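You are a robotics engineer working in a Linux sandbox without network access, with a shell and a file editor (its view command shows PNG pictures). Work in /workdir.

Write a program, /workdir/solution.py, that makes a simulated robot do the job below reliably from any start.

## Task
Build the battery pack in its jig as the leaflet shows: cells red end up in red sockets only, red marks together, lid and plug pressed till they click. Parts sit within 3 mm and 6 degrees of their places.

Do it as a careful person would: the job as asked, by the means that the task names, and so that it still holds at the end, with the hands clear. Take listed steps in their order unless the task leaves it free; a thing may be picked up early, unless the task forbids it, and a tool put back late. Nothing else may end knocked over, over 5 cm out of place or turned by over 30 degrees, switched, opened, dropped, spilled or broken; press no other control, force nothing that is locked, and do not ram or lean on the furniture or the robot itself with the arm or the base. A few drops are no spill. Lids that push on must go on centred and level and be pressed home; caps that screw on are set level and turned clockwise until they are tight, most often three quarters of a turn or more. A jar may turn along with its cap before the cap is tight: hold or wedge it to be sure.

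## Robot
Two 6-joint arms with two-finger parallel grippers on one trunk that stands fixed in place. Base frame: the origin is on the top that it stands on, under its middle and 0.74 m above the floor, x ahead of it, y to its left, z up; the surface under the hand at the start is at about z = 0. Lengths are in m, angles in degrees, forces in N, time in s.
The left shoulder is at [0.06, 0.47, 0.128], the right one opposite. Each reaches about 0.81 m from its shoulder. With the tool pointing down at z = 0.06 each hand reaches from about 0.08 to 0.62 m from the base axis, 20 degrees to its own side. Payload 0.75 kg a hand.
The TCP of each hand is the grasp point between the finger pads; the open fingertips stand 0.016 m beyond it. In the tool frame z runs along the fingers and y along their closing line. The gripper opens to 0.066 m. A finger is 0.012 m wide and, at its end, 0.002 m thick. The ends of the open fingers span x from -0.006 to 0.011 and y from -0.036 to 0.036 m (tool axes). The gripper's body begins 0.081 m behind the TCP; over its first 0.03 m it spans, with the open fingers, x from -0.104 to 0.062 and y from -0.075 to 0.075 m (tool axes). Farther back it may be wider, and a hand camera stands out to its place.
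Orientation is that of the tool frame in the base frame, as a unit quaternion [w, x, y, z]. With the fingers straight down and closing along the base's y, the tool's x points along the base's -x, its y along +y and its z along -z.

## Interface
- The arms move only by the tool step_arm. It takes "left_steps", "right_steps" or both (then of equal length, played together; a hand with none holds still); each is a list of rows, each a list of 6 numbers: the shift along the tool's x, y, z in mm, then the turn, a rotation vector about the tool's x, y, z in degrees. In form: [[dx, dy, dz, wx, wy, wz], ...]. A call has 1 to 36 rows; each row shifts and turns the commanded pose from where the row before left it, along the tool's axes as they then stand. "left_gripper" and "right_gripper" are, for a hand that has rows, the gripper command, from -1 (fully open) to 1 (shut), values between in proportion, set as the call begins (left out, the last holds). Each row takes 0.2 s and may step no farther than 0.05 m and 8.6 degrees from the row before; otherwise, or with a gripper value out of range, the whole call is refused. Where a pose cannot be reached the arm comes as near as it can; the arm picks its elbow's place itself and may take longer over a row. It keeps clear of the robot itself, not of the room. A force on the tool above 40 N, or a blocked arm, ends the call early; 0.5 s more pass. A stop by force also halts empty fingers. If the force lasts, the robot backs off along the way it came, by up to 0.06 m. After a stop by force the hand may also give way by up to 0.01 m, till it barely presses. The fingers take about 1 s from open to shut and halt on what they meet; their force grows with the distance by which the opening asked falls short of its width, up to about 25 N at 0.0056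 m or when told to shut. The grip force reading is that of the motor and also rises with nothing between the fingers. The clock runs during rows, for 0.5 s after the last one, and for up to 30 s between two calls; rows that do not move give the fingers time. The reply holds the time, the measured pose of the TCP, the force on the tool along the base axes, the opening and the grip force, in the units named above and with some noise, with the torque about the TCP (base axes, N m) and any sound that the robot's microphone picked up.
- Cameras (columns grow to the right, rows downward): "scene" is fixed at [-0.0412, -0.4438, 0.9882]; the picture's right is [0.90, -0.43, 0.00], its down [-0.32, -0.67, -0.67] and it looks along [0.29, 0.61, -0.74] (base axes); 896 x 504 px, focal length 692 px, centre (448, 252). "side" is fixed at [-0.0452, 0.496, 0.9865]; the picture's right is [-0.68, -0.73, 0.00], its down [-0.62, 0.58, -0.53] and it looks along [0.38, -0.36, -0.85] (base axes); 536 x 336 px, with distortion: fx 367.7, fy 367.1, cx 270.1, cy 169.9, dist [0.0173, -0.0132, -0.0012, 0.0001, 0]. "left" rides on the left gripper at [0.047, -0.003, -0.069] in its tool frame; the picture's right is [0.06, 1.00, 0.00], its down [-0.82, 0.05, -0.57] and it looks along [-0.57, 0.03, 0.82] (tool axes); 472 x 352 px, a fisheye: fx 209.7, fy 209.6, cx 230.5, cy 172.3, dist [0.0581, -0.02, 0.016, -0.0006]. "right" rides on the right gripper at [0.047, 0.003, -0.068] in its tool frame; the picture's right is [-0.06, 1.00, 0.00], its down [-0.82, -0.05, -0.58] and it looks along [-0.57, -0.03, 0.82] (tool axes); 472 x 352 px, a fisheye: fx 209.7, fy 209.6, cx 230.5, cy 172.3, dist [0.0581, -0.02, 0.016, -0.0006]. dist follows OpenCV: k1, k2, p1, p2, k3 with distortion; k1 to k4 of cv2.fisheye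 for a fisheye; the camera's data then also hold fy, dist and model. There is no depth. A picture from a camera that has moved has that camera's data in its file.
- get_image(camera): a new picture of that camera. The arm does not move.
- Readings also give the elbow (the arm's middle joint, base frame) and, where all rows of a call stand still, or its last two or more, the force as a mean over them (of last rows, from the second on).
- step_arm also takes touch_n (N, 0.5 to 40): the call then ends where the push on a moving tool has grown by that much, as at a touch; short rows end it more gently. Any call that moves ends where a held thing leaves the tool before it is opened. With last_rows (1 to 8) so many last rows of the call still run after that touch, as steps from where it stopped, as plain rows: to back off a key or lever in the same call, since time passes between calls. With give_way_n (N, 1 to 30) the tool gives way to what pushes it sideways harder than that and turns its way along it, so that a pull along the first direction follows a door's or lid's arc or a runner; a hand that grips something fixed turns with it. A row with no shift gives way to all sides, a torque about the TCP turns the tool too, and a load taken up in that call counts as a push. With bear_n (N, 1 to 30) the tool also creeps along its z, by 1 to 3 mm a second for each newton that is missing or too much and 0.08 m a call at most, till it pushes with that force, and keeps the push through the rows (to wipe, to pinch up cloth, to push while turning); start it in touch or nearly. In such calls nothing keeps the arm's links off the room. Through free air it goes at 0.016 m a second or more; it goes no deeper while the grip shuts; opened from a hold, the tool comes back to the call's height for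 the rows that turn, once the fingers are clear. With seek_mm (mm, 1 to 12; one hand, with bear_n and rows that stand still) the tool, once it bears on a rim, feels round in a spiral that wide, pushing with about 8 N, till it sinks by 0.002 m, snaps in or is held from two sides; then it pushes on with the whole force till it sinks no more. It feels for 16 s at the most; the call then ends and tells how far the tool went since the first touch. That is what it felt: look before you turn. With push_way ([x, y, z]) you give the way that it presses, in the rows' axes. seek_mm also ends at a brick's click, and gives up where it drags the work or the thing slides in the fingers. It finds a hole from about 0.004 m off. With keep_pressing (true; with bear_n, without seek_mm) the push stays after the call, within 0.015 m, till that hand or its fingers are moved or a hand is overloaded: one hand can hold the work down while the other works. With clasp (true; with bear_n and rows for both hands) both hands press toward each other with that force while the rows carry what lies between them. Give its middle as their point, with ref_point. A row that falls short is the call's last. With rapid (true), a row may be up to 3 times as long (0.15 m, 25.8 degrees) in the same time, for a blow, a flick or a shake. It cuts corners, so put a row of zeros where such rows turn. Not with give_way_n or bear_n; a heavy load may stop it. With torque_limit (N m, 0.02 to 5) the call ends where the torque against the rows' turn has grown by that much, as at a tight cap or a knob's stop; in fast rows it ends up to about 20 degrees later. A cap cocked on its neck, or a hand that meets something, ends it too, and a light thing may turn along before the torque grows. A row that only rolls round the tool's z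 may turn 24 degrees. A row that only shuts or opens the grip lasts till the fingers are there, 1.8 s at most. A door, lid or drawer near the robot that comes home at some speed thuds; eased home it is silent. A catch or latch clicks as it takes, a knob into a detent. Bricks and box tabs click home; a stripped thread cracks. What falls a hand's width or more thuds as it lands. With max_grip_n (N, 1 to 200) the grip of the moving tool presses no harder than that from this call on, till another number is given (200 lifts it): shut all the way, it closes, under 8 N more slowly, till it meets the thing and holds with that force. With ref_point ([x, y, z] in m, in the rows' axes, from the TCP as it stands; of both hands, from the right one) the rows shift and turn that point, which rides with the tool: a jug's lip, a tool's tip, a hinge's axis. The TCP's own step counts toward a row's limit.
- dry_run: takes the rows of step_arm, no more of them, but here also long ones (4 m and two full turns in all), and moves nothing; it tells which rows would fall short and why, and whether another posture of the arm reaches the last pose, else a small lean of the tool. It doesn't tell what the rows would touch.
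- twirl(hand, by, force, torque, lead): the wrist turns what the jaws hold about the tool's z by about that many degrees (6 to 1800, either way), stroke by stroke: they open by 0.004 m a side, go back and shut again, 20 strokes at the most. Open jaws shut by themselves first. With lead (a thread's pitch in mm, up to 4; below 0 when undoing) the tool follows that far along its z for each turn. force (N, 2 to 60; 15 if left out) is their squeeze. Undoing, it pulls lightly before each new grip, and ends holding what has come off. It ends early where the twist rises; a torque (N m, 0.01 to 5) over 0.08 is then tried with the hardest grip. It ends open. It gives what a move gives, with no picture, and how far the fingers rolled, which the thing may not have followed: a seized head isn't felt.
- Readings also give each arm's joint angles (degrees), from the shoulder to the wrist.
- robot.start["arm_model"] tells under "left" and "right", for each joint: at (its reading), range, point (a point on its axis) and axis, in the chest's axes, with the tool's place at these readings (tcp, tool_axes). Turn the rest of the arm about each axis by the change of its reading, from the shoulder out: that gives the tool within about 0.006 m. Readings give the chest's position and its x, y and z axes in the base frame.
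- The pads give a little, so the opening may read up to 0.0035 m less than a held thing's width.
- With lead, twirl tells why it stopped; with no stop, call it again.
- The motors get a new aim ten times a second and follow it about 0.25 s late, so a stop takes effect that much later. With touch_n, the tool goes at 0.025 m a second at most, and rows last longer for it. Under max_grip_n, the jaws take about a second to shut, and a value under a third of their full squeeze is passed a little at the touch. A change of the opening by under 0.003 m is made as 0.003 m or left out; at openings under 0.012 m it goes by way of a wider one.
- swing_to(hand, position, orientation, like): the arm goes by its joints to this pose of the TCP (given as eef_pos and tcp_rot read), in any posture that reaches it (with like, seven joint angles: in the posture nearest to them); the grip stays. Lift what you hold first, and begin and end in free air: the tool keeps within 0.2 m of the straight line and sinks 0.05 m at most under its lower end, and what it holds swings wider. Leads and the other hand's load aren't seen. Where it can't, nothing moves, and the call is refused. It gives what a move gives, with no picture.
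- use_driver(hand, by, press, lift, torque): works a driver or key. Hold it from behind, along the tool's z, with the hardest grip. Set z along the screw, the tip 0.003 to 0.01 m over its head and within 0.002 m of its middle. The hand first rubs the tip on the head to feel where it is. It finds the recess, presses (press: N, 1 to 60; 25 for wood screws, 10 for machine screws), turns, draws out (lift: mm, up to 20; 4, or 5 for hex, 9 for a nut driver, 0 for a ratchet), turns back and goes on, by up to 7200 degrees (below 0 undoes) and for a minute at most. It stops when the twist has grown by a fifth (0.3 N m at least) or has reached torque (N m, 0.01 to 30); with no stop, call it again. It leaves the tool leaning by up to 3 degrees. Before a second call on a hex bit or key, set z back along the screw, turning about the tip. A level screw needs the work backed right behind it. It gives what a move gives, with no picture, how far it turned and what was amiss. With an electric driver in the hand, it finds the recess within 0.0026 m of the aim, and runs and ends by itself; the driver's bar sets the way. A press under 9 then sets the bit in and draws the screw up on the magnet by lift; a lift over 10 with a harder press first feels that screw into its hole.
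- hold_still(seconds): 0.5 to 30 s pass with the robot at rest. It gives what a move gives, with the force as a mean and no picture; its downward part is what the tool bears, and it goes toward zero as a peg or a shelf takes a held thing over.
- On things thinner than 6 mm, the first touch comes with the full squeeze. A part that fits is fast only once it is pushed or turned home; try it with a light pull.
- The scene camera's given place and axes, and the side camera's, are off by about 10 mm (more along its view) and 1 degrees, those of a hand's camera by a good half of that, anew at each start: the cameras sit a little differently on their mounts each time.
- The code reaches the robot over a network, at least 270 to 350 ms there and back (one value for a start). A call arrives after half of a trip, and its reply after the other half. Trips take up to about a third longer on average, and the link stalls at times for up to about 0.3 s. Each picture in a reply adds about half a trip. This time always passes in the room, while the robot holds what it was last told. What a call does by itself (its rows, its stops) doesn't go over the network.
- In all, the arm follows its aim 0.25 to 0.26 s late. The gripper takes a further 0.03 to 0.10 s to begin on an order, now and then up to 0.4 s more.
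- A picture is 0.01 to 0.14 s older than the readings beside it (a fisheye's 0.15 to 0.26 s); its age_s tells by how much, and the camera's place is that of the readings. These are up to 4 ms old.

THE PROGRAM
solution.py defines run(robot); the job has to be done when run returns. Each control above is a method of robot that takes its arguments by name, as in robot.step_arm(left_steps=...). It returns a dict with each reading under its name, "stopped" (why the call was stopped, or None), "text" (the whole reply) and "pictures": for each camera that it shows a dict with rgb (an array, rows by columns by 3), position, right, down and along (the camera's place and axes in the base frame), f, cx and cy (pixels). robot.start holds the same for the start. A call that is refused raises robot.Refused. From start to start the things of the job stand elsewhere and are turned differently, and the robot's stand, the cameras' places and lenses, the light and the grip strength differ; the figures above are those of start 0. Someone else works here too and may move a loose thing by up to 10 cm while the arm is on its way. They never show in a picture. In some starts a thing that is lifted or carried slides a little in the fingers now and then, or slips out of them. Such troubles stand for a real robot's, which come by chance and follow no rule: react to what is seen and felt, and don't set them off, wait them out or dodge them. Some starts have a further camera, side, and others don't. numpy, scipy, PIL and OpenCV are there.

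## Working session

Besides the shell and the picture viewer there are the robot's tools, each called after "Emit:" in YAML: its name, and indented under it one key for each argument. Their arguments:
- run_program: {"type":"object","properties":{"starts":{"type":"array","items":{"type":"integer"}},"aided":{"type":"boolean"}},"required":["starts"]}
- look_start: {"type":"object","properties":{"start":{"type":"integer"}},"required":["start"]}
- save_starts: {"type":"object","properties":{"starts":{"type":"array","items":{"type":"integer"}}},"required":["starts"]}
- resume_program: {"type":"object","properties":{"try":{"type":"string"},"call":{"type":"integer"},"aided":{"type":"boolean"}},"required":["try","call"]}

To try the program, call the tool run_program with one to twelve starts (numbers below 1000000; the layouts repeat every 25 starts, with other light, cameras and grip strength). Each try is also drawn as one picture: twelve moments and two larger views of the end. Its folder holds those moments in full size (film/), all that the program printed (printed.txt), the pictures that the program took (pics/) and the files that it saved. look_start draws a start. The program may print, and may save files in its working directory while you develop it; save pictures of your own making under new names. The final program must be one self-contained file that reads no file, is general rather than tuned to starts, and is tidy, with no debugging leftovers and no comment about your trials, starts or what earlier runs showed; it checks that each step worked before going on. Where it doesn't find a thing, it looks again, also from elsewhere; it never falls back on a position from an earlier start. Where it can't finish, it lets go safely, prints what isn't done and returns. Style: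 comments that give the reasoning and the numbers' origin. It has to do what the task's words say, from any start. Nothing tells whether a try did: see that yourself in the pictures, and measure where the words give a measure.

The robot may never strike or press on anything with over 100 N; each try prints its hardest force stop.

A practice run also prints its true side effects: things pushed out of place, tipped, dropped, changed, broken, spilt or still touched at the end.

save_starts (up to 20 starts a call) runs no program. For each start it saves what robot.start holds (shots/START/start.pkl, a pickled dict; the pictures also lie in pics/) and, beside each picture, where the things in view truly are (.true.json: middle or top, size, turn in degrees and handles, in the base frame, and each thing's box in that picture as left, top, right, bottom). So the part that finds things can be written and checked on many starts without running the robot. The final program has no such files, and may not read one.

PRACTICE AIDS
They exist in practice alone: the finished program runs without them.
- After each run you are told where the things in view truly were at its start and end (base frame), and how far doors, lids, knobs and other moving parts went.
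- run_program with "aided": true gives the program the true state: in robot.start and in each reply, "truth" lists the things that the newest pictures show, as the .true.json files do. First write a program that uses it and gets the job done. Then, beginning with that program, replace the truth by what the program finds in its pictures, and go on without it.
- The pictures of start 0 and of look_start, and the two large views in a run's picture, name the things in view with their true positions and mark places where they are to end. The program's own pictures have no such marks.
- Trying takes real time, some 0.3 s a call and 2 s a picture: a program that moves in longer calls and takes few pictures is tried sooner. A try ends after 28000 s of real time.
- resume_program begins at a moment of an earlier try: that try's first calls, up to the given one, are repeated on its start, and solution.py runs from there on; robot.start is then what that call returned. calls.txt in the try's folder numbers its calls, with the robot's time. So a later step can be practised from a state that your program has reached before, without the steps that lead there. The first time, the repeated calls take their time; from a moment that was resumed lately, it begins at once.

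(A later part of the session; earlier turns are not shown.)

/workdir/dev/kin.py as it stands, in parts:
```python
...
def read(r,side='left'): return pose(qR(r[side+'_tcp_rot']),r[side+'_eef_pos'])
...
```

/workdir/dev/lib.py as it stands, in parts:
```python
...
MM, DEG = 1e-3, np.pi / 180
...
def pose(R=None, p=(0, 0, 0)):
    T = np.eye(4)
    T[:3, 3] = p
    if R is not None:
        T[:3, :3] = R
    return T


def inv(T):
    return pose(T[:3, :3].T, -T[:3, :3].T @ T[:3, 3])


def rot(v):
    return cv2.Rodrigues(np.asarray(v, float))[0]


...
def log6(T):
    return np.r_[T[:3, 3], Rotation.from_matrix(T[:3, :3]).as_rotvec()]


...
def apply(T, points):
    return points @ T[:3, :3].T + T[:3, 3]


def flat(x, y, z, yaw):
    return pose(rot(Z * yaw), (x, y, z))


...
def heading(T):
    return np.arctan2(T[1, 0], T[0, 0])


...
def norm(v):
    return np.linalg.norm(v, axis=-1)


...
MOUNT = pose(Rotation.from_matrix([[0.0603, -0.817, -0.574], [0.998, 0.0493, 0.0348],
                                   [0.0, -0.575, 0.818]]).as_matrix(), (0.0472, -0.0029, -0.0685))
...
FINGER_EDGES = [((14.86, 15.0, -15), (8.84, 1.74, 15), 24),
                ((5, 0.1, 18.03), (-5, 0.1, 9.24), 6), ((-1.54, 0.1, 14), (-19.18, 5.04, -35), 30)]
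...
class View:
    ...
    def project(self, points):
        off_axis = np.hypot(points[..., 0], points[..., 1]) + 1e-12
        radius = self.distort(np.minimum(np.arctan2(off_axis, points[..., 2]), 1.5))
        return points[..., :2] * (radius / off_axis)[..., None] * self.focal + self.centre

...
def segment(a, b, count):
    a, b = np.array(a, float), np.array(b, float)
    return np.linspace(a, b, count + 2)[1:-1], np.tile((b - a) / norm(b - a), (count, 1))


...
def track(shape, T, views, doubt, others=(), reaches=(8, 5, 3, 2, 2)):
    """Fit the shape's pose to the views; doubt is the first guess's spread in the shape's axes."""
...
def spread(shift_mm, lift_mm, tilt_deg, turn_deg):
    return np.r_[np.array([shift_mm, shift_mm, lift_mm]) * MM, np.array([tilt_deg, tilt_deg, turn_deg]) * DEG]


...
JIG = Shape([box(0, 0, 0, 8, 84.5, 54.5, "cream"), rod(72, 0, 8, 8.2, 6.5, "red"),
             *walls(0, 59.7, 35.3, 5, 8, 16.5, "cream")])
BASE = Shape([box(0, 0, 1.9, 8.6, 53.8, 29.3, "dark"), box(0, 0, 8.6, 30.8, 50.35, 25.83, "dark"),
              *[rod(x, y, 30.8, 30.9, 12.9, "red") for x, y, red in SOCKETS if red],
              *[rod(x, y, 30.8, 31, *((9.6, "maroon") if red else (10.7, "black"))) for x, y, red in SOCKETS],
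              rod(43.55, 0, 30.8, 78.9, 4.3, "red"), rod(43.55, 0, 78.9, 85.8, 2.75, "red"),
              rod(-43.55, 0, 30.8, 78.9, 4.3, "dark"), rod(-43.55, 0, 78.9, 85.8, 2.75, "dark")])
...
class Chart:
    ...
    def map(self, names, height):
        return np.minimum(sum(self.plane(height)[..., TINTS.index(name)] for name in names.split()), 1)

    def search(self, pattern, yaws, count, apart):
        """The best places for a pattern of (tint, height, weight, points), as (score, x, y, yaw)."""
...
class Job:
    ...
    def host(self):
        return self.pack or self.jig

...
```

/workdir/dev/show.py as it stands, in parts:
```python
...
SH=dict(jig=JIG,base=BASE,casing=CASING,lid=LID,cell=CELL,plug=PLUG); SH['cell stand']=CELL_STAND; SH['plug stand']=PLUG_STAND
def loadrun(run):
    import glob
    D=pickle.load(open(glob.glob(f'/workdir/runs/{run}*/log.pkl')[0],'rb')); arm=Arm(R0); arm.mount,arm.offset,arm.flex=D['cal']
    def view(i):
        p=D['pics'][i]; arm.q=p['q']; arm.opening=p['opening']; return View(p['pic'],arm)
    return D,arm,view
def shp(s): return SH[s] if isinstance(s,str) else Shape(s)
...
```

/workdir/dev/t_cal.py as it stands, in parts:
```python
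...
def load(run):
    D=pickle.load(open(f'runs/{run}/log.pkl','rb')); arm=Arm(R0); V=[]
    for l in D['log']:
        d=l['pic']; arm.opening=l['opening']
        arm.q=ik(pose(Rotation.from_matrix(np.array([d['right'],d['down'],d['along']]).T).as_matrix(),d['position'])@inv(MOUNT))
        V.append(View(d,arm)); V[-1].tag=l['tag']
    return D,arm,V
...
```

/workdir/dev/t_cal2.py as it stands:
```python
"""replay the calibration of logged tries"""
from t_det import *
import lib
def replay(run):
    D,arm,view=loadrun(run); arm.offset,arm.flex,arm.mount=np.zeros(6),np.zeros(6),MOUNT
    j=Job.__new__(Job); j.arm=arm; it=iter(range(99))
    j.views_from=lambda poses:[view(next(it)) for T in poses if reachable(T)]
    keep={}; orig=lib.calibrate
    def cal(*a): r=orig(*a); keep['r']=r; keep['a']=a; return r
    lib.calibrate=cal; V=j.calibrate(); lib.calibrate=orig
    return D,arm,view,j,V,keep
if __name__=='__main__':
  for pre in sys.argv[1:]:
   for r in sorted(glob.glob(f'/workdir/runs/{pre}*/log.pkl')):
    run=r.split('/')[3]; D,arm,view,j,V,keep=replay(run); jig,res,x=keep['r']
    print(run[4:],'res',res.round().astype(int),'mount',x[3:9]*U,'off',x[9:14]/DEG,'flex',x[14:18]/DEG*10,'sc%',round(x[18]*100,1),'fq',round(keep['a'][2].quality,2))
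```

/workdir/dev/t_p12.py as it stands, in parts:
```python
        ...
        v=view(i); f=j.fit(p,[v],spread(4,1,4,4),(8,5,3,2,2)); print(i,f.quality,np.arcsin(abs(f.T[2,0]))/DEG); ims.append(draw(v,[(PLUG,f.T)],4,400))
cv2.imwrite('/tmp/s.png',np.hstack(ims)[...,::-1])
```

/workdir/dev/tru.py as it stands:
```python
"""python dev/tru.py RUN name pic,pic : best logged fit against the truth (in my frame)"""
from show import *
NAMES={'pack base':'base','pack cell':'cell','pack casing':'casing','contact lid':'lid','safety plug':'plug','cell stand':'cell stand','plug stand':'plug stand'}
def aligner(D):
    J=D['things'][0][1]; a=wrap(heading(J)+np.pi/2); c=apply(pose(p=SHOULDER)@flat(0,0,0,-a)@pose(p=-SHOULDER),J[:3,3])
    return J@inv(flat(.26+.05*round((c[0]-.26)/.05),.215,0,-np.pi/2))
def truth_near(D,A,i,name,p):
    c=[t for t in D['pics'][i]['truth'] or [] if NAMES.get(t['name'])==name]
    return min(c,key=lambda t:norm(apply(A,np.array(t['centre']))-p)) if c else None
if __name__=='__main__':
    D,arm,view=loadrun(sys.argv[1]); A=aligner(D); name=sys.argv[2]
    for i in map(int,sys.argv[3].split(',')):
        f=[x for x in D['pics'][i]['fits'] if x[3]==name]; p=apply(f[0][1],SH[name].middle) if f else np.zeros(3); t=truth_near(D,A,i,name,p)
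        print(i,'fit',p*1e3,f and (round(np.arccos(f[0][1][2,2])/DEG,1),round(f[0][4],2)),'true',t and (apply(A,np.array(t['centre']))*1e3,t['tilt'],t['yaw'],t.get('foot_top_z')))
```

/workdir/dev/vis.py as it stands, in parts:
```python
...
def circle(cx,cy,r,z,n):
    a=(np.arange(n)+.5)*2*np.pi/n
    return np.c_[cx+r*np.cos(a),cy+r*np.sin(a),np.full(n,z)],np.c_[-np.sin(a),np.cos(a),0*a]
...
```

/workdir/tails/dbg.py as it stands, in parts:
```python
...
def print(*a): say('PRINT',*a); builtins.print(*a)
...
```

```bash
cd /workdir && cat > dev/t_fing.py <<'EOF'
from t_cal2 import *
ims=[]
for run in sys.argv[1:]:
    D,arm,view,j,V,keep=replay(run); jig,res,x=keep['r']; f=keep['a'][2]
    print(run,'finger mount',log6(inv(MOUNT)@inv(f.T))*U,'sd',np.sqrt(np.diag(np.linalg.inv(f.information)))*U,'\n   cal mount',x[3:9]*U,'res',res.round())
    print('   tool-frame diff',log6(inv(f.T)@inv(arm.mount))*U)
    v=V[0]; im=cv2.resize(np.mean([w.rgb for w in V[:9]],0).astype(np.uint8),None,fx=3,fy=3,interpolation=cv2.INTER_CUBIC)
    im=np.clip(im.astype(float)*1.5,0,255).astype(np.uint8)
    for T,c in((f.T,(0,255,0)),(inv(arm.mount),(255,0,255))):
        for side in(-1,1):
            for *ends,count in FINGER_EDGES:
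                p=segment(*(np.array(ends)*MM+Y*v.opening/2)*[1,side,1],count)[0]
                for u in v.project(apply(T,p)): cv2.circle(im,tuple(((u+.5)*3).round().astype(int).tolist()),1,c,-1)
    ims.append(im[280:950,150:1270])
cv2.imwrite('/tmp/s.png',np.vstack(ims)[...,::-1])
EOF
python dev/t_fing.py 019_start16 019_start2
```

```text
019_start16 finger mount [ 0.5  7.1  0.4 -0.6  0.9  0.1] sd [0.1 0.1 0.3 0.3 0.3 0.2] 
   cal mount [ 0.9  8.   0.8 -0.9  0.7  0.1] res [2. 1. 2. 4. 1. 1. 1. 1. 3. 3. 2. 7.]
   tool-frame diff [ 1.3 -0.2  0.5 -0.2  0.3 -0.1]
019_start2 finger mount [ 6.5  2.5 11.8 -0.1  0.6 -0.4] sd [0.1 0.1 0.2 0.3 0.3 0.2] 
   cal mount [ 7.1  2.5 11.8 -0.1  0.3 -0.5] res [2. 2. 0. 1. 1. 3. 1. 2. 1. 1. 3. 1.]
   tool-frame diff [ 0.  -0.2  0.  -0.3  0.1 -0.2]
```

```bash
cd /workdir && python dev/tru.py 019_start16 base 15,16,17,18,19,20,21,22,25,26,27,29,31; python dev/tru.py 019_start16 cell 32,33,34,35,36,37,51,52,53,54,55; python - <<'EOF'
import pickle,numpy as np
D=pickle.load(open('/workdir/runs/019_start16/log.pkl','rb')); print(D['things'][0][1][:3,3], np.degrees(np.arctan2(*D['things'][0][1][1::-1,0])))
EOF
cat runs/019_start16/log.txt | head -1 | cut -c1-100
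```

```text
15 fit [171.64 214.58  43.89] (np.float64(0.3), np.float64(0.84)) true (array([172.63, 211.23,  43.04]), 0, 124.0, [0.0, 0.086])
16 fit [171.31 215.11  43.61] (np.float64(0.4), np.float64(0.64)) true (array([172.63, 211.23,  43.04]), 0, 124.0, [0.0, 0.086])
17 fit [171.91 217.13  71.97] (np.float64(0.2), np.float64(0.52)) true (array([172.64, 213.23,  72.04]), 0, 124.0, [0.029, 0.115])
18 fit [361.71 209.92 145.9 ] (np.float64(1.6), np.float64(0.46)) true (array([361.65, 209.03, 146.  ]), 2, -89.0, [0.101, 0.19])
19 fit [361.22 211.12  60.79] (np.float64(1.4), np.float64(0.48)) true (array([361.64, 211.03,  61.  ]), 2, -90.0, [0.017, 0.106])
20 fit [362.97 211.25  62.28] (np.float64(2.2), np.float64(0.47)) true (array([363.64, 211.02,  63.  ]), 2, -89.0, [0.017, 0.108])
21 fit [363.27 208.55  61.09] (np.float64(2.5), np.float64(0.5)) true (array([363.63, 208.02,  62.  ]), 3, -90.0, [0.016, 0.107])
22 fit [363.74 205.96  62.61] (np.float64(2.0), np.float64(0.5)) true (array([363.63, 206.02,  63.  ]), 2, -90.0, [0.018, 0.109])
25 fit [361.66 210.03  61.49] (np.float64(1.5), np.float64(0.49)) true (array([361.64, 210.03,  62.  ]), 2, -90.0, [0.017, 0.107])
26 fit [361.   212.66  60.46] (np.float64(2.2), np.float64(0.51)) true (array([361.64, 212.03,  61.  ]), 2, -91.0, [0.016, 0.107])
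27 fit [362.54 209.73  54.32] (np.float64(3.3), np.float64(0.55)) true (array([362.63, 210.03,  55.  ]), 4, -90.0, [0.008, 0.101])
29 fit [362.49 211.57  54.03] (np.float64(4.0), np.float64(0.68)) true (array([362.63, 210.03,  55.  ]), 4, -90.0, [0.008, 0.101])
31 fit [362.68 211.69  54.27] (np.float64(3.7), np.float64(0.7)) true (array([362.63, 210.03,  55.  ]), 4, -90.0, [0.008, 0.101])
32 fit [351.24 405.16  40.42] (np.float64(179.8), np.float64(0.86)) true (array([351.84, 403.04,  40.  ]), 180, -93.0, [0.005, 0.075])
33 fit [350.96 405.    40.09] (np.float64(179.7), np.float64(0.87)) true (array([351.84, 403.04,  40.  ]), 180, -93.0, [0.005, 0.075])
34 fit [350.95 404.91  68.93] (np.float64(179.8), np.float64(0.63)) true (array([351.84, 403.04,  69.  ]), 180, -93.0, [0.034, 0.104])
35 fit [347.54 211.11 139.33] (np.float64(179.6), np.float64(0.58)) true (array([348.65, 208.04, 138.  ]), 180, -123.0, [0.103, 0.173])
36 fit [348.37 212.39  74.15] (np.float64(179.7), np.float64(0.7)) true (array([349.64, 210.04,  74.  ]), 180, -123.0, [0.039, 0.109])
37 fit [348.02 212.31  61.03] (np.float64(180.0), np.float64(0.67)) true (array([349.64, 210.04,  61.  ]), 179, -123.0, [0.026, 0.096])
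51 fit [246.67 410.93  42.21] (np.float64(179.2), np.float64(0.75)) true (array([247.84, 408.15,  40.02]), 180, -93.0, [0.005, 0.075])
52 fit [246.32 410.77  41.68] (np.float64(179.0), np.float64(0.85)) true (array([247.84, 408.15,  40.02]), 180, -93.0, [0.005, 0.075])
53 fit [245.09 409.45  69.33] (np.float64(177.3), np.float64(0.63)) true (array([246.85, 406.15,  69.02]), 179, -93.0, [0.034, 0.104])
54 fit [349.27 212.88 140.19] (np.float64(177.9), np.float64(0.6)) true (array([349.65, 210.04, 138.  ]), 179, -168.0, [0.103, 0.174])
55 fit [350.63 212.78 140.09] (np.float64(179.5), np.float64(0.64)) true (array([350.65, 209.04, 138.  ]), 180, -168.0, [0.103, 0.174])
[ 3.62623758e-01  2.11026633e-01 -3.74258519e-06] -90.06124196511539
 SURVEY pic 14 jig [362 213   8]; cell stand [298 383  11]; plug stand [487 372   7]; base [172 214 
```

```bash
cd /workdir && cat dev/held2.py; ls runs; python - <<'EOF'
import pickle
D=pickle.load(open('/workdir/runs/019_start16/log.pkl','rb')); 
for t in D['pics'][27]['truth'][:4]: print(t)
EOF
```

```text
"""errors of the in-hand fits against the truth, in the tool frame"""
from tru import *
import glob,re
def checks(run):
    D,arm,view=loadrun(run); A=aligner(D); L=open(glob.glob(f'/workdir/runs/{run}')[0]+'/log.txt').read().split('\n'); seq=[]
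    for k,l in enumerate(L):
        if l.startswith(' PICK'): seq.append([])
        m=re.match(r'   fit (\w+)\(held\) pic(\d+) q([\d.]+)',l)
        if m:
            i=int(m[2]); tool=arm.true(D['pics'][i]['q']); P=[];Q=[]
            for x in L[k:k+3]:
                p=np.array([float(v) for v in x.split(' at ')[1].strip('[] ').split()])*MM; P.append(p+Z*SH[m[1]].middle[2]*(m[1] not in('cell','plug'))); Q.append(float(re.search(r' q([\d.]+)',x)[1]))
            t=truth_near(D,A,i,m[1],P[0])
            if t:
                c=apply(A,np.array(t['centre'])); w=1+int(Q[2]>Q[1])
                if m[1] not in('cell','plug'): c[2]=t['foot_top_z'][0]+SH[m[1]].middle[2]
                seq[-1].append(dict(name=m[1]+('v' if t['tilt']>170 else ''),i=i,true=apply(inv(tool),c)*1e3,en=(P[0]-c)@tool[:3,:3]*1e3,ew=(P[w]-c)@tool[:3,:3]*1e3,qn=Q[0],qw=Q[w],tilt=t['tilt'],g=-tool[2,:3]))
    return [s for s in seq if s]
if __name__=='__main__':
  np.set_printoptions(precision=1)
  for r in sorted(glob.glob('/workdir/runs/01[78]*/log.pkl')):
    run=r.split('/')[3]; S=checks(run); by={}
    for s in S:
        for c in s[:3]: by.setdefault(c['name'],[]).append(c['ew'])
        for a,b in zip(s,s[1:]):
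            if norm(b['true']-a['true'])>3.5: print('   true slide',a['name'],a['i'],b['true']-a['true'],'g',a['g'],b['g'],a['tilt'],b['tilt'],'q',b['qn'],b['qw'])
    print(run[4:],' '.join(f"{n}{np.median(v,0)}" for n,v in by.items()))
003_start19
004_start0
005_start0
006_start0
006_start12
006_start14
006_start2
006_start5
006_start9
007_start9
008_start14
008_start21
009_start11
009_start12
009_start15
009_start19
009_start2
009_start39
009_start5
009_start6
009_start7
009_start9
010_start2
010_start9
011_start9
012_start7
013_start7
014_start7
015_start7
016_start0
016_start1
016_start2
016_start3
016_start4
016_start5
017_start10
017_start11
017_start12
017_start13
017_start14
017_start15
017_start6
017_start7
017_start8
017_start9
018_start10
018_start12
018_start14
018_start15
018_start16
018_start7
018_start8
018_start9
019_start0
019_start12
019_start16
019_start2
019_start3
019_start4
019_start7
{'name': 'pack base', 'centre': [0.36, 0.214, 0.055], 'size': [0.108, 0.059, 0.086], 'yaw': -90.0, 'tilt': 4, 'foot_top_z': [0.008, 0.101]}
{'name': 'pack cell', 'centre': [0.298, 0.082, 0.035], 'size': [0.021, 0.021, 0.07], 'yaw': 0.0, 'tilt': 0, 'foot_top_z': [0.0, 0.07]}
{'name': 'pack cell', 'centre': [0.245, 0.412, 0.04], 'size': [0.021, 0.021, 0.07], 'yaw': -93.0, 'tilt': 180, 'foot_top_z': [0.005, 0.075]}
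{'name': 'pack cell', 'centre': [0.272, 0.489, 0.035], 'size': [0.021, 0.021, 0.07], 'yaw': 127.0, 'tilt': 0, 'foot_top_z': [0.0, 0.07]}
```

```bash
cd /workdir && cat > dev/held3.py <<'EOF'
"""compare priors for the in-hand fit: error of (held - host) against the truth, and of the tilt"""
from tru import *
import glob,re
PRI={'none':None,'now':spread(1,.3,1.5,1.5),'pin':spread(1,.3,.1,1),'pin2':spread(.5,.1,.05,.3),'zfree':spread(1,1.5,.1,1),'free':spread(3,3,3,3)}
def vec(s): return np.array([float(v) for v in s.split()])
out={}
for r in sorted(glob.glob('/workdir/runs/01[89]*/log.pkl')):
    run=r.split('/')[3]; D,arm,view=loadrun(run); A=aligner(D); L=open(f'/workdir/runs/{run}/log.txt').read().split('\n'); slid=False; n=0
    for k,l in enumerate(L):
        if l.startswith(' PICK'): slid='FETCH' in l; n=0
        if l.startswith(' SLID'): slid=True
        m=re.match(r'   fit (\w+)\(held\) pic(\d+) q([\d.]+)',l)
        if not m or slid or 'SLID' in L[k+3]: continue
        name,i=m[1],int(m[2]); n+=1
        if n!=3: continue
        F={f[3]:f for f in D['pics'][i]['fits']}; host=F.get('pack') or F.get('jig')
        if not host or host[4]<.42: continue
        d=min(((vec(x.split('[')[1].split(']')[0]),vec(x.split('[')[2].split(']')[0]),j) for j,x in enumerate(L[k:k+3])),key=lambda e:norm(e[1]-F[name][1][:3,3]*1e3))
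        T=F[name][1]; P=pose(rot(-d[0][3:]*DEG)@T[:3,:3],T[:3,3]-d[0][:3]*MM+Z*.006*(d[2]==2))
        t=truth_near(D,A,i,name,apply(P,SH[name].middle)); v=view(i)
        if not t: continue
        hb=truth_near(D,A,i,'base',host[1][:3,3]) if name!='base' else None
        if name!='base' and not hb: continue
        ht=apply(A,np.array(hb['centre'])) if hb else D['things'][0][1][:3,3]
        others=[(shp(a),b) for a,b in F[name][2]]
        mid=SH[name].middle if name not in('cell','plug') else np.zeros(3)
        tt=min(t['tilt'],180-t['tilt']); key=name+('v' if t['tilt']>170 else '')
        for p,doubt in PRI.items():
            ax=P[:3,:3].T**2
            f=P if doubt is None else track(SH[name],P,[v],np.sqrt(np.r_[ax@doubt[:3]**2,ax@doubt[3:]**2]),others,(5,3,2,2)).T
            e=(apply(f,mid)-host[1][:3,3])-(apply(A,np.array(t['centre']))-ht); ez=apply(f,mid)[2]-t['centre'][2]
            e=v.camera[:3,:3].T@np.r_[e[:2],0]; fw=np.cross(Z,v.camera[:3,0]); fw/=norm(fw)
            e=(apply(f,mid)-host[1][:3,3])-(apply(A,np.array(t['centre']))-ht)
            out.setdefault((key,p),[]).append([e@fw*1e3,e@np.cross(fw,Z)*1e3,ez*1e3,np.arccos(min(1,abs(f[2,2])))/DEG-tt,tt])
np.set_printoptions(precision=2)
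for (key,p),v in out.items():
    v=np.array(v); print(f'{key:7}{p:6} n{len(v)} mean',v.mean(0),'sd',v.std(0),'rms xy',round(float(np.sqrt((v[:,:2]**2).sum(1).mean())),2))
EOF
python dev/held3.py
```

```text
base   none   n12 mean [ 0.31 -0.03  0.31 -0.15  0.83] sd [1.3  0.56 1.19 0.48 0.55] rms xy 1.45
base   now    n12 mean [ 0.25  0.09  0.48 -0.44  0.83] sd [1.01 0.58 0.8  0.55 0.55] rms xy 1.19
base   pin    n12 mean [ 0.19  0.11  0.41 -0.18  0.83] sd [0.85 0.57 0.85 0.48 0.55] rms xy 1.04
base   pin2   n12 mean [ 0.15  0.13  0.28 -0.16  0.83] sd [0.84 0.59 1.13 0.48 0.55] rms xy 1.04
base   zfree  n12 mean [ 0.28  0.12  0.51 -0.18  0.83] sd [0.96 0.57 0.63 0.47 0.55] rms xy 1.16
base   free   n12 mean [ 0.25  0.09  0.53 -0.48  0.83] sd [1.03 0.58 0.68 0.52 0.55] rms xy 1.21
cellv  none   n29 mean [-0.57 -0.07  1.18  1.18  0.52] sd [3.18 0.69 0.71 4.73 0.56] rms xy 3.31
cellv  now    n29 mean [-0.49  0.1   1.17  1.03  0.52] sd [3.15 0.68 0.71 4.84 0.56] rms xy 3.27
cellv  pin    n29 mean [-0.43  0.03  1.16  1.17  0.52] sd [3.15 0.65 0.7  4.73 0.56] rms xy 3.24
cellv  pin2   n29 mean [-0.43  0.01  1.17  1.17  0.52] sd [3.15 0.7  0.71 4.73 0.56] rms xy 3.26
cellv  zfree  n29 mean [-0.54  0.05  1.07  1.17  0.52] sd [3.15 0.72 0.75 4.73 0.56] rms xy 3.27
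cellv  free   n29 mean [-0.52  0.1   1.17  1.13  0.52] sd [3.16 0.71 0.95 4.79 0.56] rms xy 3.28
cell   none   n31 mean [-0.12 -0.02  0.24  0.24  0.29] sd [0.97 0.68 0.87 0.53 0.45] rms xy 1.19
cell   now    n31 mean [-0.04  0.23  0.22  0.33  0.29] sd [0.94 0.68 0.86 0.53 0.45] rms xy 1.18
cell   pin    n31 mean [-0.17  0.18  0.23  0.23  0.29] sd [0.96 0.65 0.85 0.53 0.45] rms xy 1.18
cell   pin2   n31 mean [-0.07  0.14  0.23  0.24  0.29] sd [0.94 0.67 0.86 0.53 0.45] rms xy 1.16
cell   zfree  n31 mean [-0.15  0.19  0.24  0.23  0.29] sd [0.89 0.66 0.79 0.53 0.45] rms xy 1.13
cell   free   n31 mean [0.2  0.23 0.24 0.75 0.29] sd [1.04 0.72 1.14 0.97 0.45] rms xy 1.3
casing none   n9 mean [ 0.4  -0.32  1.35 -0.08  0.44] sd [0.73 0.48 0.9  0.45 0.5 ] rms xy 1.01
casing now    n9 mean [ 0.36 -0.24  1.57  0.07  0.44] sd [0.61 0.44 0.65 0.39 0.5 ] rms xy 0.87
casing pin    n9 mean [ 0.35 -0.21  1.56 -0.09  0.44] sd [0.6  0.41 0.67 0.45 0.5 ] rms xy 0.83
casing pin2   n9 mean [ 0.18 -0.2   1.4  -0.09  0.44] sd [0.73 0.44 0.8  0.44 0.5 ] rms xy 0.9
casing zfree  n9 mean [ 0.38 -0.26  1.54 -0.09  0.44] sd [0.57 0.48 0.71 0.45 0.5 ] rms xy 0.88
casing free   n9 mean [ 0.38 -0.23  1.59  0.08  0.44] sd [0.62 0.43 0.66 0.36 0.5 ] rms xy 0.87
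plug   none   n6 mean [-0.34 -0.21  0.01  0.48  0.5 ] sd [0.8  0.41 1.46 0.69 0.5 ] rms xy 0.99
plug   now    n6 mean [-0.24  0.02  0.03  0.49  0.5 ] sd [0.43 0.5  1.45 0.77 0.5 ] rms xy 0.7
plug   pin    n6 mean [-0.26 -0.05  0.03  0.48  0.5 ] sd [0.43 0.5  1.45 0.69 0.5 ] rms xy 0.71
plug   pin2   n6 mean [-0.25 -0.09  0.01  0.48  0.5 ] sd [0.43 0.45 1.46 0.69 0.5 ] rms xy 0.68
plug   zfree  n6 mean [-0.48 -0.07  0.33  0.48  0.5 ] sd [0.55 0.47 1.29 0.69 0.5 ] rms xy 0.87
plug   free   n6 mean [-0.17 -0.05  0.37  0.39  0.5 ] sd [0.83 0.49 1.3  0.58 0.5 ] rms xy 0.99
lid    none   n1 mean [ 0.36 -0.37  2.02 -0.74  1.  ] sd [0. 0. 0. 0. 0.] rms xy 0.52
lid    now    n1 mean [ 0.04 -0.3   1.72 -0.83  1.  ] sd [0. 0. 0. 0. 0.] rms xy 0.3
lid    pin    n1 mean [ 0.02 -0.28  1.66 -0.75  1.  ] sd [0. 0. 0. 0. 0.] rms xy 0.28
lid    pin2   n1 mean [ 0.12 -0.33  1.89 -0.76  1.  ] sd [0. 0. 0. 0. 0.] rms xy 0.35
lid    zfree  n1 mean [-0.01 -0.28  1.6  -0.74  1.  ] sd [0. 0. 0. 0. 0.] rms xy 0.28
lid    free   n1 mean [-0.02 -0.27  1.56 -0.67  1.  ] sd [0. 0. 0. 0. 0.] rms xy 0.27
```

```bash
cd /workdir && awk '/STEP cell 5/,/STEP cell 6/' runs/019_start2/log.txt | grep -v '^   fit cell pic' | cut -c1-210; awk '/STEP lid/,/STEP plug/' runs/019_start0/log.txt | grep -v '^   fit lid pic.*xx' | cut -c1-200 | head -24
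```

```text
STEP cell 5 t 478.7
 PICK cell [175.3 225.3  35.7] firm 21 40 tilt 1 cost 0.0 q [-64.  -8. 130.  -1.  58.  -4.]
   fit cell(held) pic70 q0.68 n119 [ 0.5 -0.  -0.   0.1 -0.4 -0. ] at [174.3 226.7  64.1]
   fit cell(held) pic71 q0.71 n117 [ 0.5  0.   0.1  0.4 -0.3 -0. ] at [350.8 191.5 140.9]
   fit pack pic71 q0.60 n441 [ 0.2  0.4  0.  -0.   0.1 -0.6] at [362.3 217.2   8. ]
   fit cell(held) pic72 q0.52 n106 [ 0.1  0.1 -0.   0.7  0.3 -0. ] at [349.1 193.1  76.2]
 SLID cell +29s [-0.3  0.1  0.  -0.9  4.  -0. ] pic 72
   fit pack pic72 q0.55 n582 [ 0.  -0.4  0.1 -0.   0.   0.3] at [362.4 216.9   8.1]
  line [-1.3  1.4 23.9  2.7  0.6  0. ] -> [ 1.9 -2.  20.9 -0.6 -0.6  0. ] F [4.4, -2.7, 4.1]
  line [ 1.9 -2.  20.9 -0.6 -0.6  0. ] -> [ 2.6 -2.7 24.3 -0.6 -0.6  0. ] F [0.6, 0.0, -4.3]
   fit cell(held) pic73 q0.75 n111 [-0.1  0.1  0.1  0.1  0.3 -0. ] at [352.2 189.8  75.6]
   fit pack pic73 q0.56 n536 [ 0.3  0.1  0.1 -0.   0.   0.1] at [362.6 217.    8.1]
  line [ 0.3 -0.  25.7 -0.4 -0.4  0. ] -> [ 1.  -0.5 20.7 -0.4 -0.3  0. ] F [-1.9, 2.5, 10.6]
  line [ 1.  -0.5 20.7 -0.4 -0.3  0. ] -> [ 1.5 -1.5 25.7 -0.3 -0.3  0. ] F [-1.0, 0.8, -3.8]
   fit cell(held) pic74 q0.75 n109 [-0.4  0.1  0.1  0.2  0.7 -0. ] at [351.3 191.   77.1]
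   fit pack pic74 q0.53 n549 [ 0.1  0.1  0.1 -0.   0.  -0. ] at [362.7 217.1   8.1]
  line [ 1.3 -1.3 26.5 -0.2 -0.2  0. ] -> [ 1.8 -1.1 20.8 -0.5 -0.5  0. ] F [1.5, -0.2, 12.9]
  line [ 1.8 -1.1 20.8 -0.5 -0.5  0. ] -> [ 0.7 -0.2 24.1 -0.3 -0.1  0. ] F [0.0, -0.6, -5.0]
   fit cell(held) pic75 q0.68 n105 [-0.4 -0.1  0.1 -0.3  0.9 -0. ] at [350.8 191.6  75.2]
   fit pack pic75 q0.56 n566 [-0.  -0.6  0.1  0.   0.  -0. ] at [362.7 216.4   8.1]
  line [ 0.1  0.1 25.2 -1.  -0.1  0. ] -> [ 0.9 -1.4 20.7 -0.6 -0.2  0. ] F [-2.2, 3.4, 10.9]
  call t579.4 {'bear_n': 9, 'seek_mm': 3}  ['the left tool went since the first touch: [0.0002, -0.0003, -0.0032]'] open 0.0201 F [-1.1, 2.7, 11.9] [ 2.  -2.1 17.6 -0.8 -0.6  0. ]
  line [ 2.  -2.1 17.6 -0.8 -0.6  0. ] -> [ 2.  -2.3 23.9 -0.4 -0.5  0. ] F [-1.9, 2.0, -4.0]
   fit cell(held) pic76 q0.43 n108 [-0.7 -0.6  0.  -0.1  1.4 -0. ] at [351.8 189.1  75.1]
 SLID cell +83s [ 0.5  0.  -3.2  1.9 -1.6 -0.1] pic 76
   fit pack pic76 q0.53 n552 [-0.  -0.2  0.1 -0.   0.  -0.2] at [362.6 216.2   8.1]
  line [-1.3  0.4 24.2 -1.2  0.   0. ] -> [ 2.4 -3.2 21.1 -0.9 -0.7  0. ] F [-6.1, 5.3, 7.4]
  line [ 2.4 -3.2 21.1 -0.9 -0.7  0. ] -> [ 3.  -4.3 23.1 -0.9 -0.7  0. ] F [1.7, -1.0, -5.1]
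   fit cell(held) pic77 q0.68 n108 [-0.2  0.4  0.1  0.7  0.5  0. ] at [352.5 187.9  74.4]
   fit pack pic77 q0.60 n551 [ 0.  -0.2  0.1 -0.   0.   0. ] at [362.6 216.    8.1]
  line [-0.3 -0.1 25.5 -0.2 -0.4  0. ] -> [-0.1 -1.4 20.9 -0.7  0.   0. ] F [-0.7, 1.1, 12.9]
  call t615.7 {'bear_n': 9, 'seek_mm': 4}  ['the left tool went since the first touch: [-0.0011, 0.0001, -0.0054]'] open 0.0201 F [6.4, -3.4, 8.7] [-1.  -1.  15.6 -0.5 -0.2  0. ]
  line [-1.  -1.  15.6 -0.5 -0.2  0. ] -> [-1.5 -0.9 15.2 -0.7 -0.3  0. ] F [4.4, -2.5, 12.9]
   fit cell(held) pic78 q0.32 n92 [ 0.4 -0.4  0.   0.6 -0.9  0. ] at [348.8 190.4  66.1]
 SLID cell +119s [ 1.2  0.1 -5.9 -1.5 -2.4  0. ] pic 78
  line [ 0.4 -1.5 20.9 -3.1 -3.   0. ] -> [-4.1 -3.2 25.1 -3.2 -2.8  0. ] F [2.2, -2.2, -3.4]
   fit cell(held) pic79 q0.59 n111 [ 0.2 -0.2  0.  -0.4 -0.5  0. ] at [338.8 188.6  88.8]
 SLID cell +122s [-0.2  0.  -0.7  0.4 -3.7  0. ] pic 79
   fit cell(held) pic80 q0.76 n104 [-0.1 -0.2 -0.1 -0.4  0.1  0. ] at [346.8 190.5 140.9]
   fit pack pic80 q0.62 n492 [-0.9  0.3  0.  -0.   0.  -0.4] at [361.7 216.3   8. ]
   fit cell(held) pic81 q0.67 n96 [-0.1  0.4 -0.   0.9  0.3  0. ] at [347.5 191.7  76.1]
   fit pack pic81 q0.57 n609 [0.6 0.1 0.1 0.  0.1 0.2] at [362.3 216.4   8.1]
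  line [-0.3 -0.3 24.7  1.  -0.   0. ] -> [ 0.4  0.3 16.5  0.2 -0.1  0. ] F [3.3, -3.0, 1.6]
  line [ 0.4  0.3 16.5  0.2 -0.1  0. ] -> [-0.4  1.  10.7  0.6  0.3  0. ] F [0.2, -0.5, 1.8]
   fit cell(held) pic82 q0.56 n87 [-0.1 -0.3 -0.  -0.5  0.3 -0. ] at [349.4 191.6  61.6]
 INSPECT True 0.3 [-0.9 -0.8  0.3] pic 84
   fit pack pic84 q0.58 n1223 [-0.4 -0.   0.1 -0.   0.1 -0. ] at [361.9 216.3   8.1]
STEP cell 6 t 665.3
STEP lid t 672.5
 SURVEY pic 96 jig [361 213   8]; pack [361 213  52]; cell stand [278 378  12]; plug stand [487 372   8]; lid [488 -31  10]; plug [451 502   8]; leaflet [679 216 128]
 PICK lid [487.8 -30.9   9.7] FETCH 22.7 39 tilt 39 cost 10.1 q [-44.  47.  63. -34.  42.  56.]
   fit lid pic97 q0.99 n247 [-0.4  0.2  0.2  0.2 -0.2  0.6] at [487.4 -30.5  -0.7]
   fit lid pic98 q0.82 n479 [-0.   0.4  0.2 -0.9  0.1 -0.2] at [487.3 -30.1  -0.5]
PRINT lid: a finger met something beside the lid
   fit lid pic100 q0.14 n546 [-1.8  2.1 -1.5 -0.2 -0.6  0. ] at [359.5 214.8  84.6]
   fit lid pic100 q0.11 n610 [-2.1 -0.9 -2.9  1.2 -0.1 -0.1] at [359.2 211.8  86.9]
   fit lid pic100 q0.10 n625 [ 2.3 -0.7  3.   0.9  0.9  0.2] at [363.6 212.   96.6]
 INSPECT False inf None pic 100
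 SURVEY pic 109 jig [361 213   8]; pack [361 213  52]; cell stand [278 378  12]; plug stand [487 372   8]; lid [488 -31  10]; plug [451 502   8]; leaflet [679 216 128]
 PICK lid [487.6 -30.5  10.3] FETCH 22.7 39 tilt 39 cost 10.1 q [-44.  47.  63. -34.  42.  56.]
   fit lid pic110 q0.98 n250 [-0.4 -0.1 -0.1  0.  -0.2  0.7] at [487.1 -30.5  -0.4]
   fit lid pic111 q0.81 n494 [-0.   0.2 -0.2 -0.7  0.1 -0.3] at [487.1 -30.3  -0.6]
   fit lid(held) pic112 q0.60 n421 [ 0.8  0.1  0.4 -1.   0.5 -0.8] at [487.3 -30.   25.9]
   fit lid pic112 q0.69 n416 [ 0.8 -0.2  0.8 -2.   0.8 -1.6] at [487.3 -30.3  26.3]
   fit lid pic112 q0.70 n416 [ 0.8 -0.2  6.8 -2.   0.8 -1.6] at [487.3 -30.3  26.3]
   fit lid(held) pic113 q0.69 n421 [ 0.6  0.2  0.3 -0.1  0.2 -0.3] at [340.4  21.3 101.3]
   fit lid pic113 q0.78 n416 [ 0.8 -0.3  0.9 -2.2  1.2 -1.5] at [340.6  20.8 101.9]
   fit lid pic113 q0.79 n418 [ 0.8 -0.3  6.9 -2.1  1.2 -1.4] at [340.6  20.8 101.8]
 SETDOWN lid [340.8  20.3  10.7]
 PICK lid [340.8  20.3  10.7] firm 58.8 66 tilt 0 cost 0.5 q [-58.  42.  65.   0.  72. -58.]
   fit lid pic114 q0.98 n296 [-0.5  0.3  0.1 -0.2  0.6  0.6] at [340.3  20.7   0.1]
   fit lid pic115 q0.94 n438 [ 0.1  0.2  0.1  0.1 -0.1 -0. ] at [340.4  20.9   0.2]
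```

```bash
cd /workdir && cat > dev/held4.py <<'EOF'
"""is it worth refitting the jig with the base in hand?"""
from tru import *
import glob,re
def vec(s): return np.array([float(v) for v in s.split()])
E={}
for r in sorted(glob.glob('/workdir/runs/01[789]*/log.pkl')):
    run=r.split('/')[3]; D,arm,view=loadrun(run); A=aligner(D); L=open(f'/workdir/runs/{run}/log.txt').read().split('\n')
    J=[l for l in L if l.startswith('   fit jig')]
    if len(J)<2 or not D['pics'][0].get('truth'): continue
    cal=vec(J[0].split('[')[2].split(']')[0])-vec(J[0].split('[')[1].split(']')[0])[:3]
    i=int(re.search(r'pic(\d+)',J[1])[1]); F={f[3]:f for f in D['pics'][i]['fits']}
    if 'base' not in F: continue
    t=truth_near(D,A,i,'base',F['base'][1][:3,3]); Jt=D['things'][0][1]; true=apply(A,np.array(t['centre']))-Jt[:3,3]
    held=apply(F['base'][1],BASE.middle); J0=flat(*cal[:2]*MM,0,heading(Jt)); row=[]
    for k,d in dict(none=None,now=spread(1,.1,.1,.7),loose=spread(1,1.5,.5,.7),tight=spread(.3,1,.3,.3)).items():
        f=J0 if d is None else track(JIG,J0,[view(i)],d,[(BASE,F['base'][1])],(5,3,2,2)).T
        E.setdefault(k,[]).append(((held-f[:3,3])-true)[:2]*1e3); row.append(E[k][-1])
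    print(run,*row)
for k,v in E.items(): print(k,np.sqrt(np.mean(np.square(v),0)).round(2).tolist())
EOF
python dev/held4.py
```

```text
017_start11 [ 0.5  -0.58] [ 0.31 -0.19] [ 0.3  -0.48] [ 0.33 -0.55]
017_start13 [-0.26  1.64] [1.29 0.53] [0.82 1.1 ] [0.63 1.53]
017_start6 [-0.39 -0.01] [ 0.04 -0.14] [ 0.02 -0.05] [-0.03 -0.04]
018_start10 [0.72 1.96] [1.22 1.33] [0.78 1.77] [0.78 1.95]
018_start12 [ 0.89 -0.42] [ 0.93 -0.44] [ 0.98 -0.9 ] [ 0.97 -0.53]
018_start14 [0.75 0.85] [0.27 1.17] [0.24 0.76] [0.3 0.8]
018_start15 [ 0.02 -0.1 ] [-0.9   0.76] [-0.79 -0.06] [-0.69 -0.07]
018_start16 [ 0.78 -2.56] [ 0.3  -1.84] [ 1.05 -2.1 ] [ 1.06 -2.49]
018_start7 [-0.2  -0.55] [-0.27 -0.9 ] [-0.32 -0.9 ] [-0.27 -0.88]
018_start8 [0.49 1.29] [0.58 1.42] [0.53 1.16] [0.54 1.27]
018_start9 [-0.43 -0.46] [-0.11 -1.69] [-0.07 -1.69] [-0.08 -0.9 ]
019_start0 [-0.55 -0.72] [-0.29 -0.74] [-0.3  -0.75] [-0.32 -0.74]
019_start16 [ 0.1  -1.58] [-0.16 -0.82] [ 0.35 -1.04] [ 0.35 -1.5 ]
019_start2 [-0.02  0.73] [0.07 0.33] [0.12 0.64] [0.1  0.71]
019_start3 [0.72 0.4 ] [0.09 0.33] [0.11 0.05] [0.18 0.31]
019_start4 [-0.3   1.02] [0.03 1.11] [-0.05  0.88] [-0.07  0.98]
none [0.52, 1.15]
now [0.59, 1.0]
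loose [0.54, 1.07]
tight [0.52, 1.15]
```

```bash
cd /workdir && python - <<'EOF'
import glob,re,collections
H=collections.defaultdict(list); I=collections.defaultdict(list)
for f in sorted(glob.glob('runs/01[89]*/log.txt')):
    cur=None; last=None
    for l in open(f):
        if l.startswith('STEP'): cur=l.split()[1]; last=None
        if l.startswith('  line'):
            m=re.findall(r'\[([^\]]*)\]',l)
            if len(m)==3: last=(float(m[1].split()[2]),float(m[2].split(',')[2]))
        if 'INSPECT' in l and last:
            H[cur].append(last); I[cur].append(l.split()[2]); last=None
for k in H: print(k,' '.join(f'{a}/{b:.0f}/{i}' for (a,b),i in sorted(zip(H[k],I[k]))) if k!='cell' else (sorted(H[k])[:3],sorted(H[k])[-5:],sorted(map(float,I[k]))[::8]))
EOF
```

```text
Traceback (most recent call last):
  File "<stdin>", line 11, in <module>
IndexError: list index out of range
```

```bash
cd /workdir && cat > dev/heights.py <<'EOF'
import glob,re,collections,sys
H=collections.defaultdict(list); I=collections.defaultdict(list)
for f in sorted(glob.glob(f'runs/{sys.argv[1]}*/log.txt')):
    cur=None; last=None
    for l in open(f):
        if l.startswith('STEP'): cur=l.split()[1]; last=None
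        if l.startswith('  line'):
            m=re.findall(r'\[([^\]]*)\]',l)
            if len(m)==3: last=(float(m[1].split()[2]),float(m[2].replace(',',' ').split()[2]))
        if 'INSPECT' in l and last:
            H[cur].append(last); I[cur].append(l.split()[2]); last=None
for k in H: print(k,' '.join(f'{a}/{b:.0f}/{i}' for (a,b),i in sorted(zip(H[k],I[k]))) if k!='cell' else (sorted(H[k])[:3],sorted(H[k])[-5:],I[k][::5]))
EOF
python dev/heights.py 01[89]
```

```text
Traceback (most recent call last):
  File "/workdir/dev/heights.py", line 11, in <module>
    H[cur].append(last); I[cur].append(l.split()[2]); last=None
                                       ~~~~~~~~~^^^
IndexError: list index out of range
```

```bash
cd /workdir && grep -h INSPECT runs/018_start7/log.txt | head -3; sed -i "s/I\[cur\].append(l.split()\[2\])/I[cur].append((l.split()+['',''])[2])/" dev/heights.py; python dev/heights.py 01[89]
```

```text
 INSPECT True 
 INSPECT True 
 INSPECT True 
base -0.6/9/ -0.2/11/1.3 0.1/9/-0.6 0.1/10/ 0.2/14/ 0.3/8/ 0.3/12/-0.1 0.6/7/ 0.7/13/ 0.9/12/ 1.1/6/0.7 3.1/22/ 3.4/20/inf
cell ([(10.7, 1.8), (11.2, 1.9), (11.3, 2.4)], [(14.3, 2.9), (14.3, 3.0), (14.5, 1.4), (14.5, 3.3), (14.6, 1.9)], ['', '', '', '', '', '', '', '', '', '', '3.3', '-0.9', '3.4', '4.1', '1.3', '2.2'])
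casing -0.1/13/ -0.0/13/ 0.2/14/0.8 0.4/14/ 0.5/9/ 0.5/13/0.6 0.5/14/ 0.9/11/ 0.9/15/1.6 1.3/8/0.4 2.0/15/-0.1 2.5/14/
lid 0.4/13/0.2 0.6/9/ 0.6/13/0.8 1.0/8/ 1.0/8/ 1.1/14/0.5 1.3/12/ 1.3/13/ 1.4/14/ 1.4/16/-1.0 1.5/13/ 1.7/10/1.9
plug 2.2/9/[array([-0.5, 3.9/8/ 4.0/9/ 4.3/10/ 5.0/10/ 5.2/8/inf 5.9/10/2.4 6.0/10/2.8 6.6/8/0.2 6.9/7/2.2 8.6/16/
```

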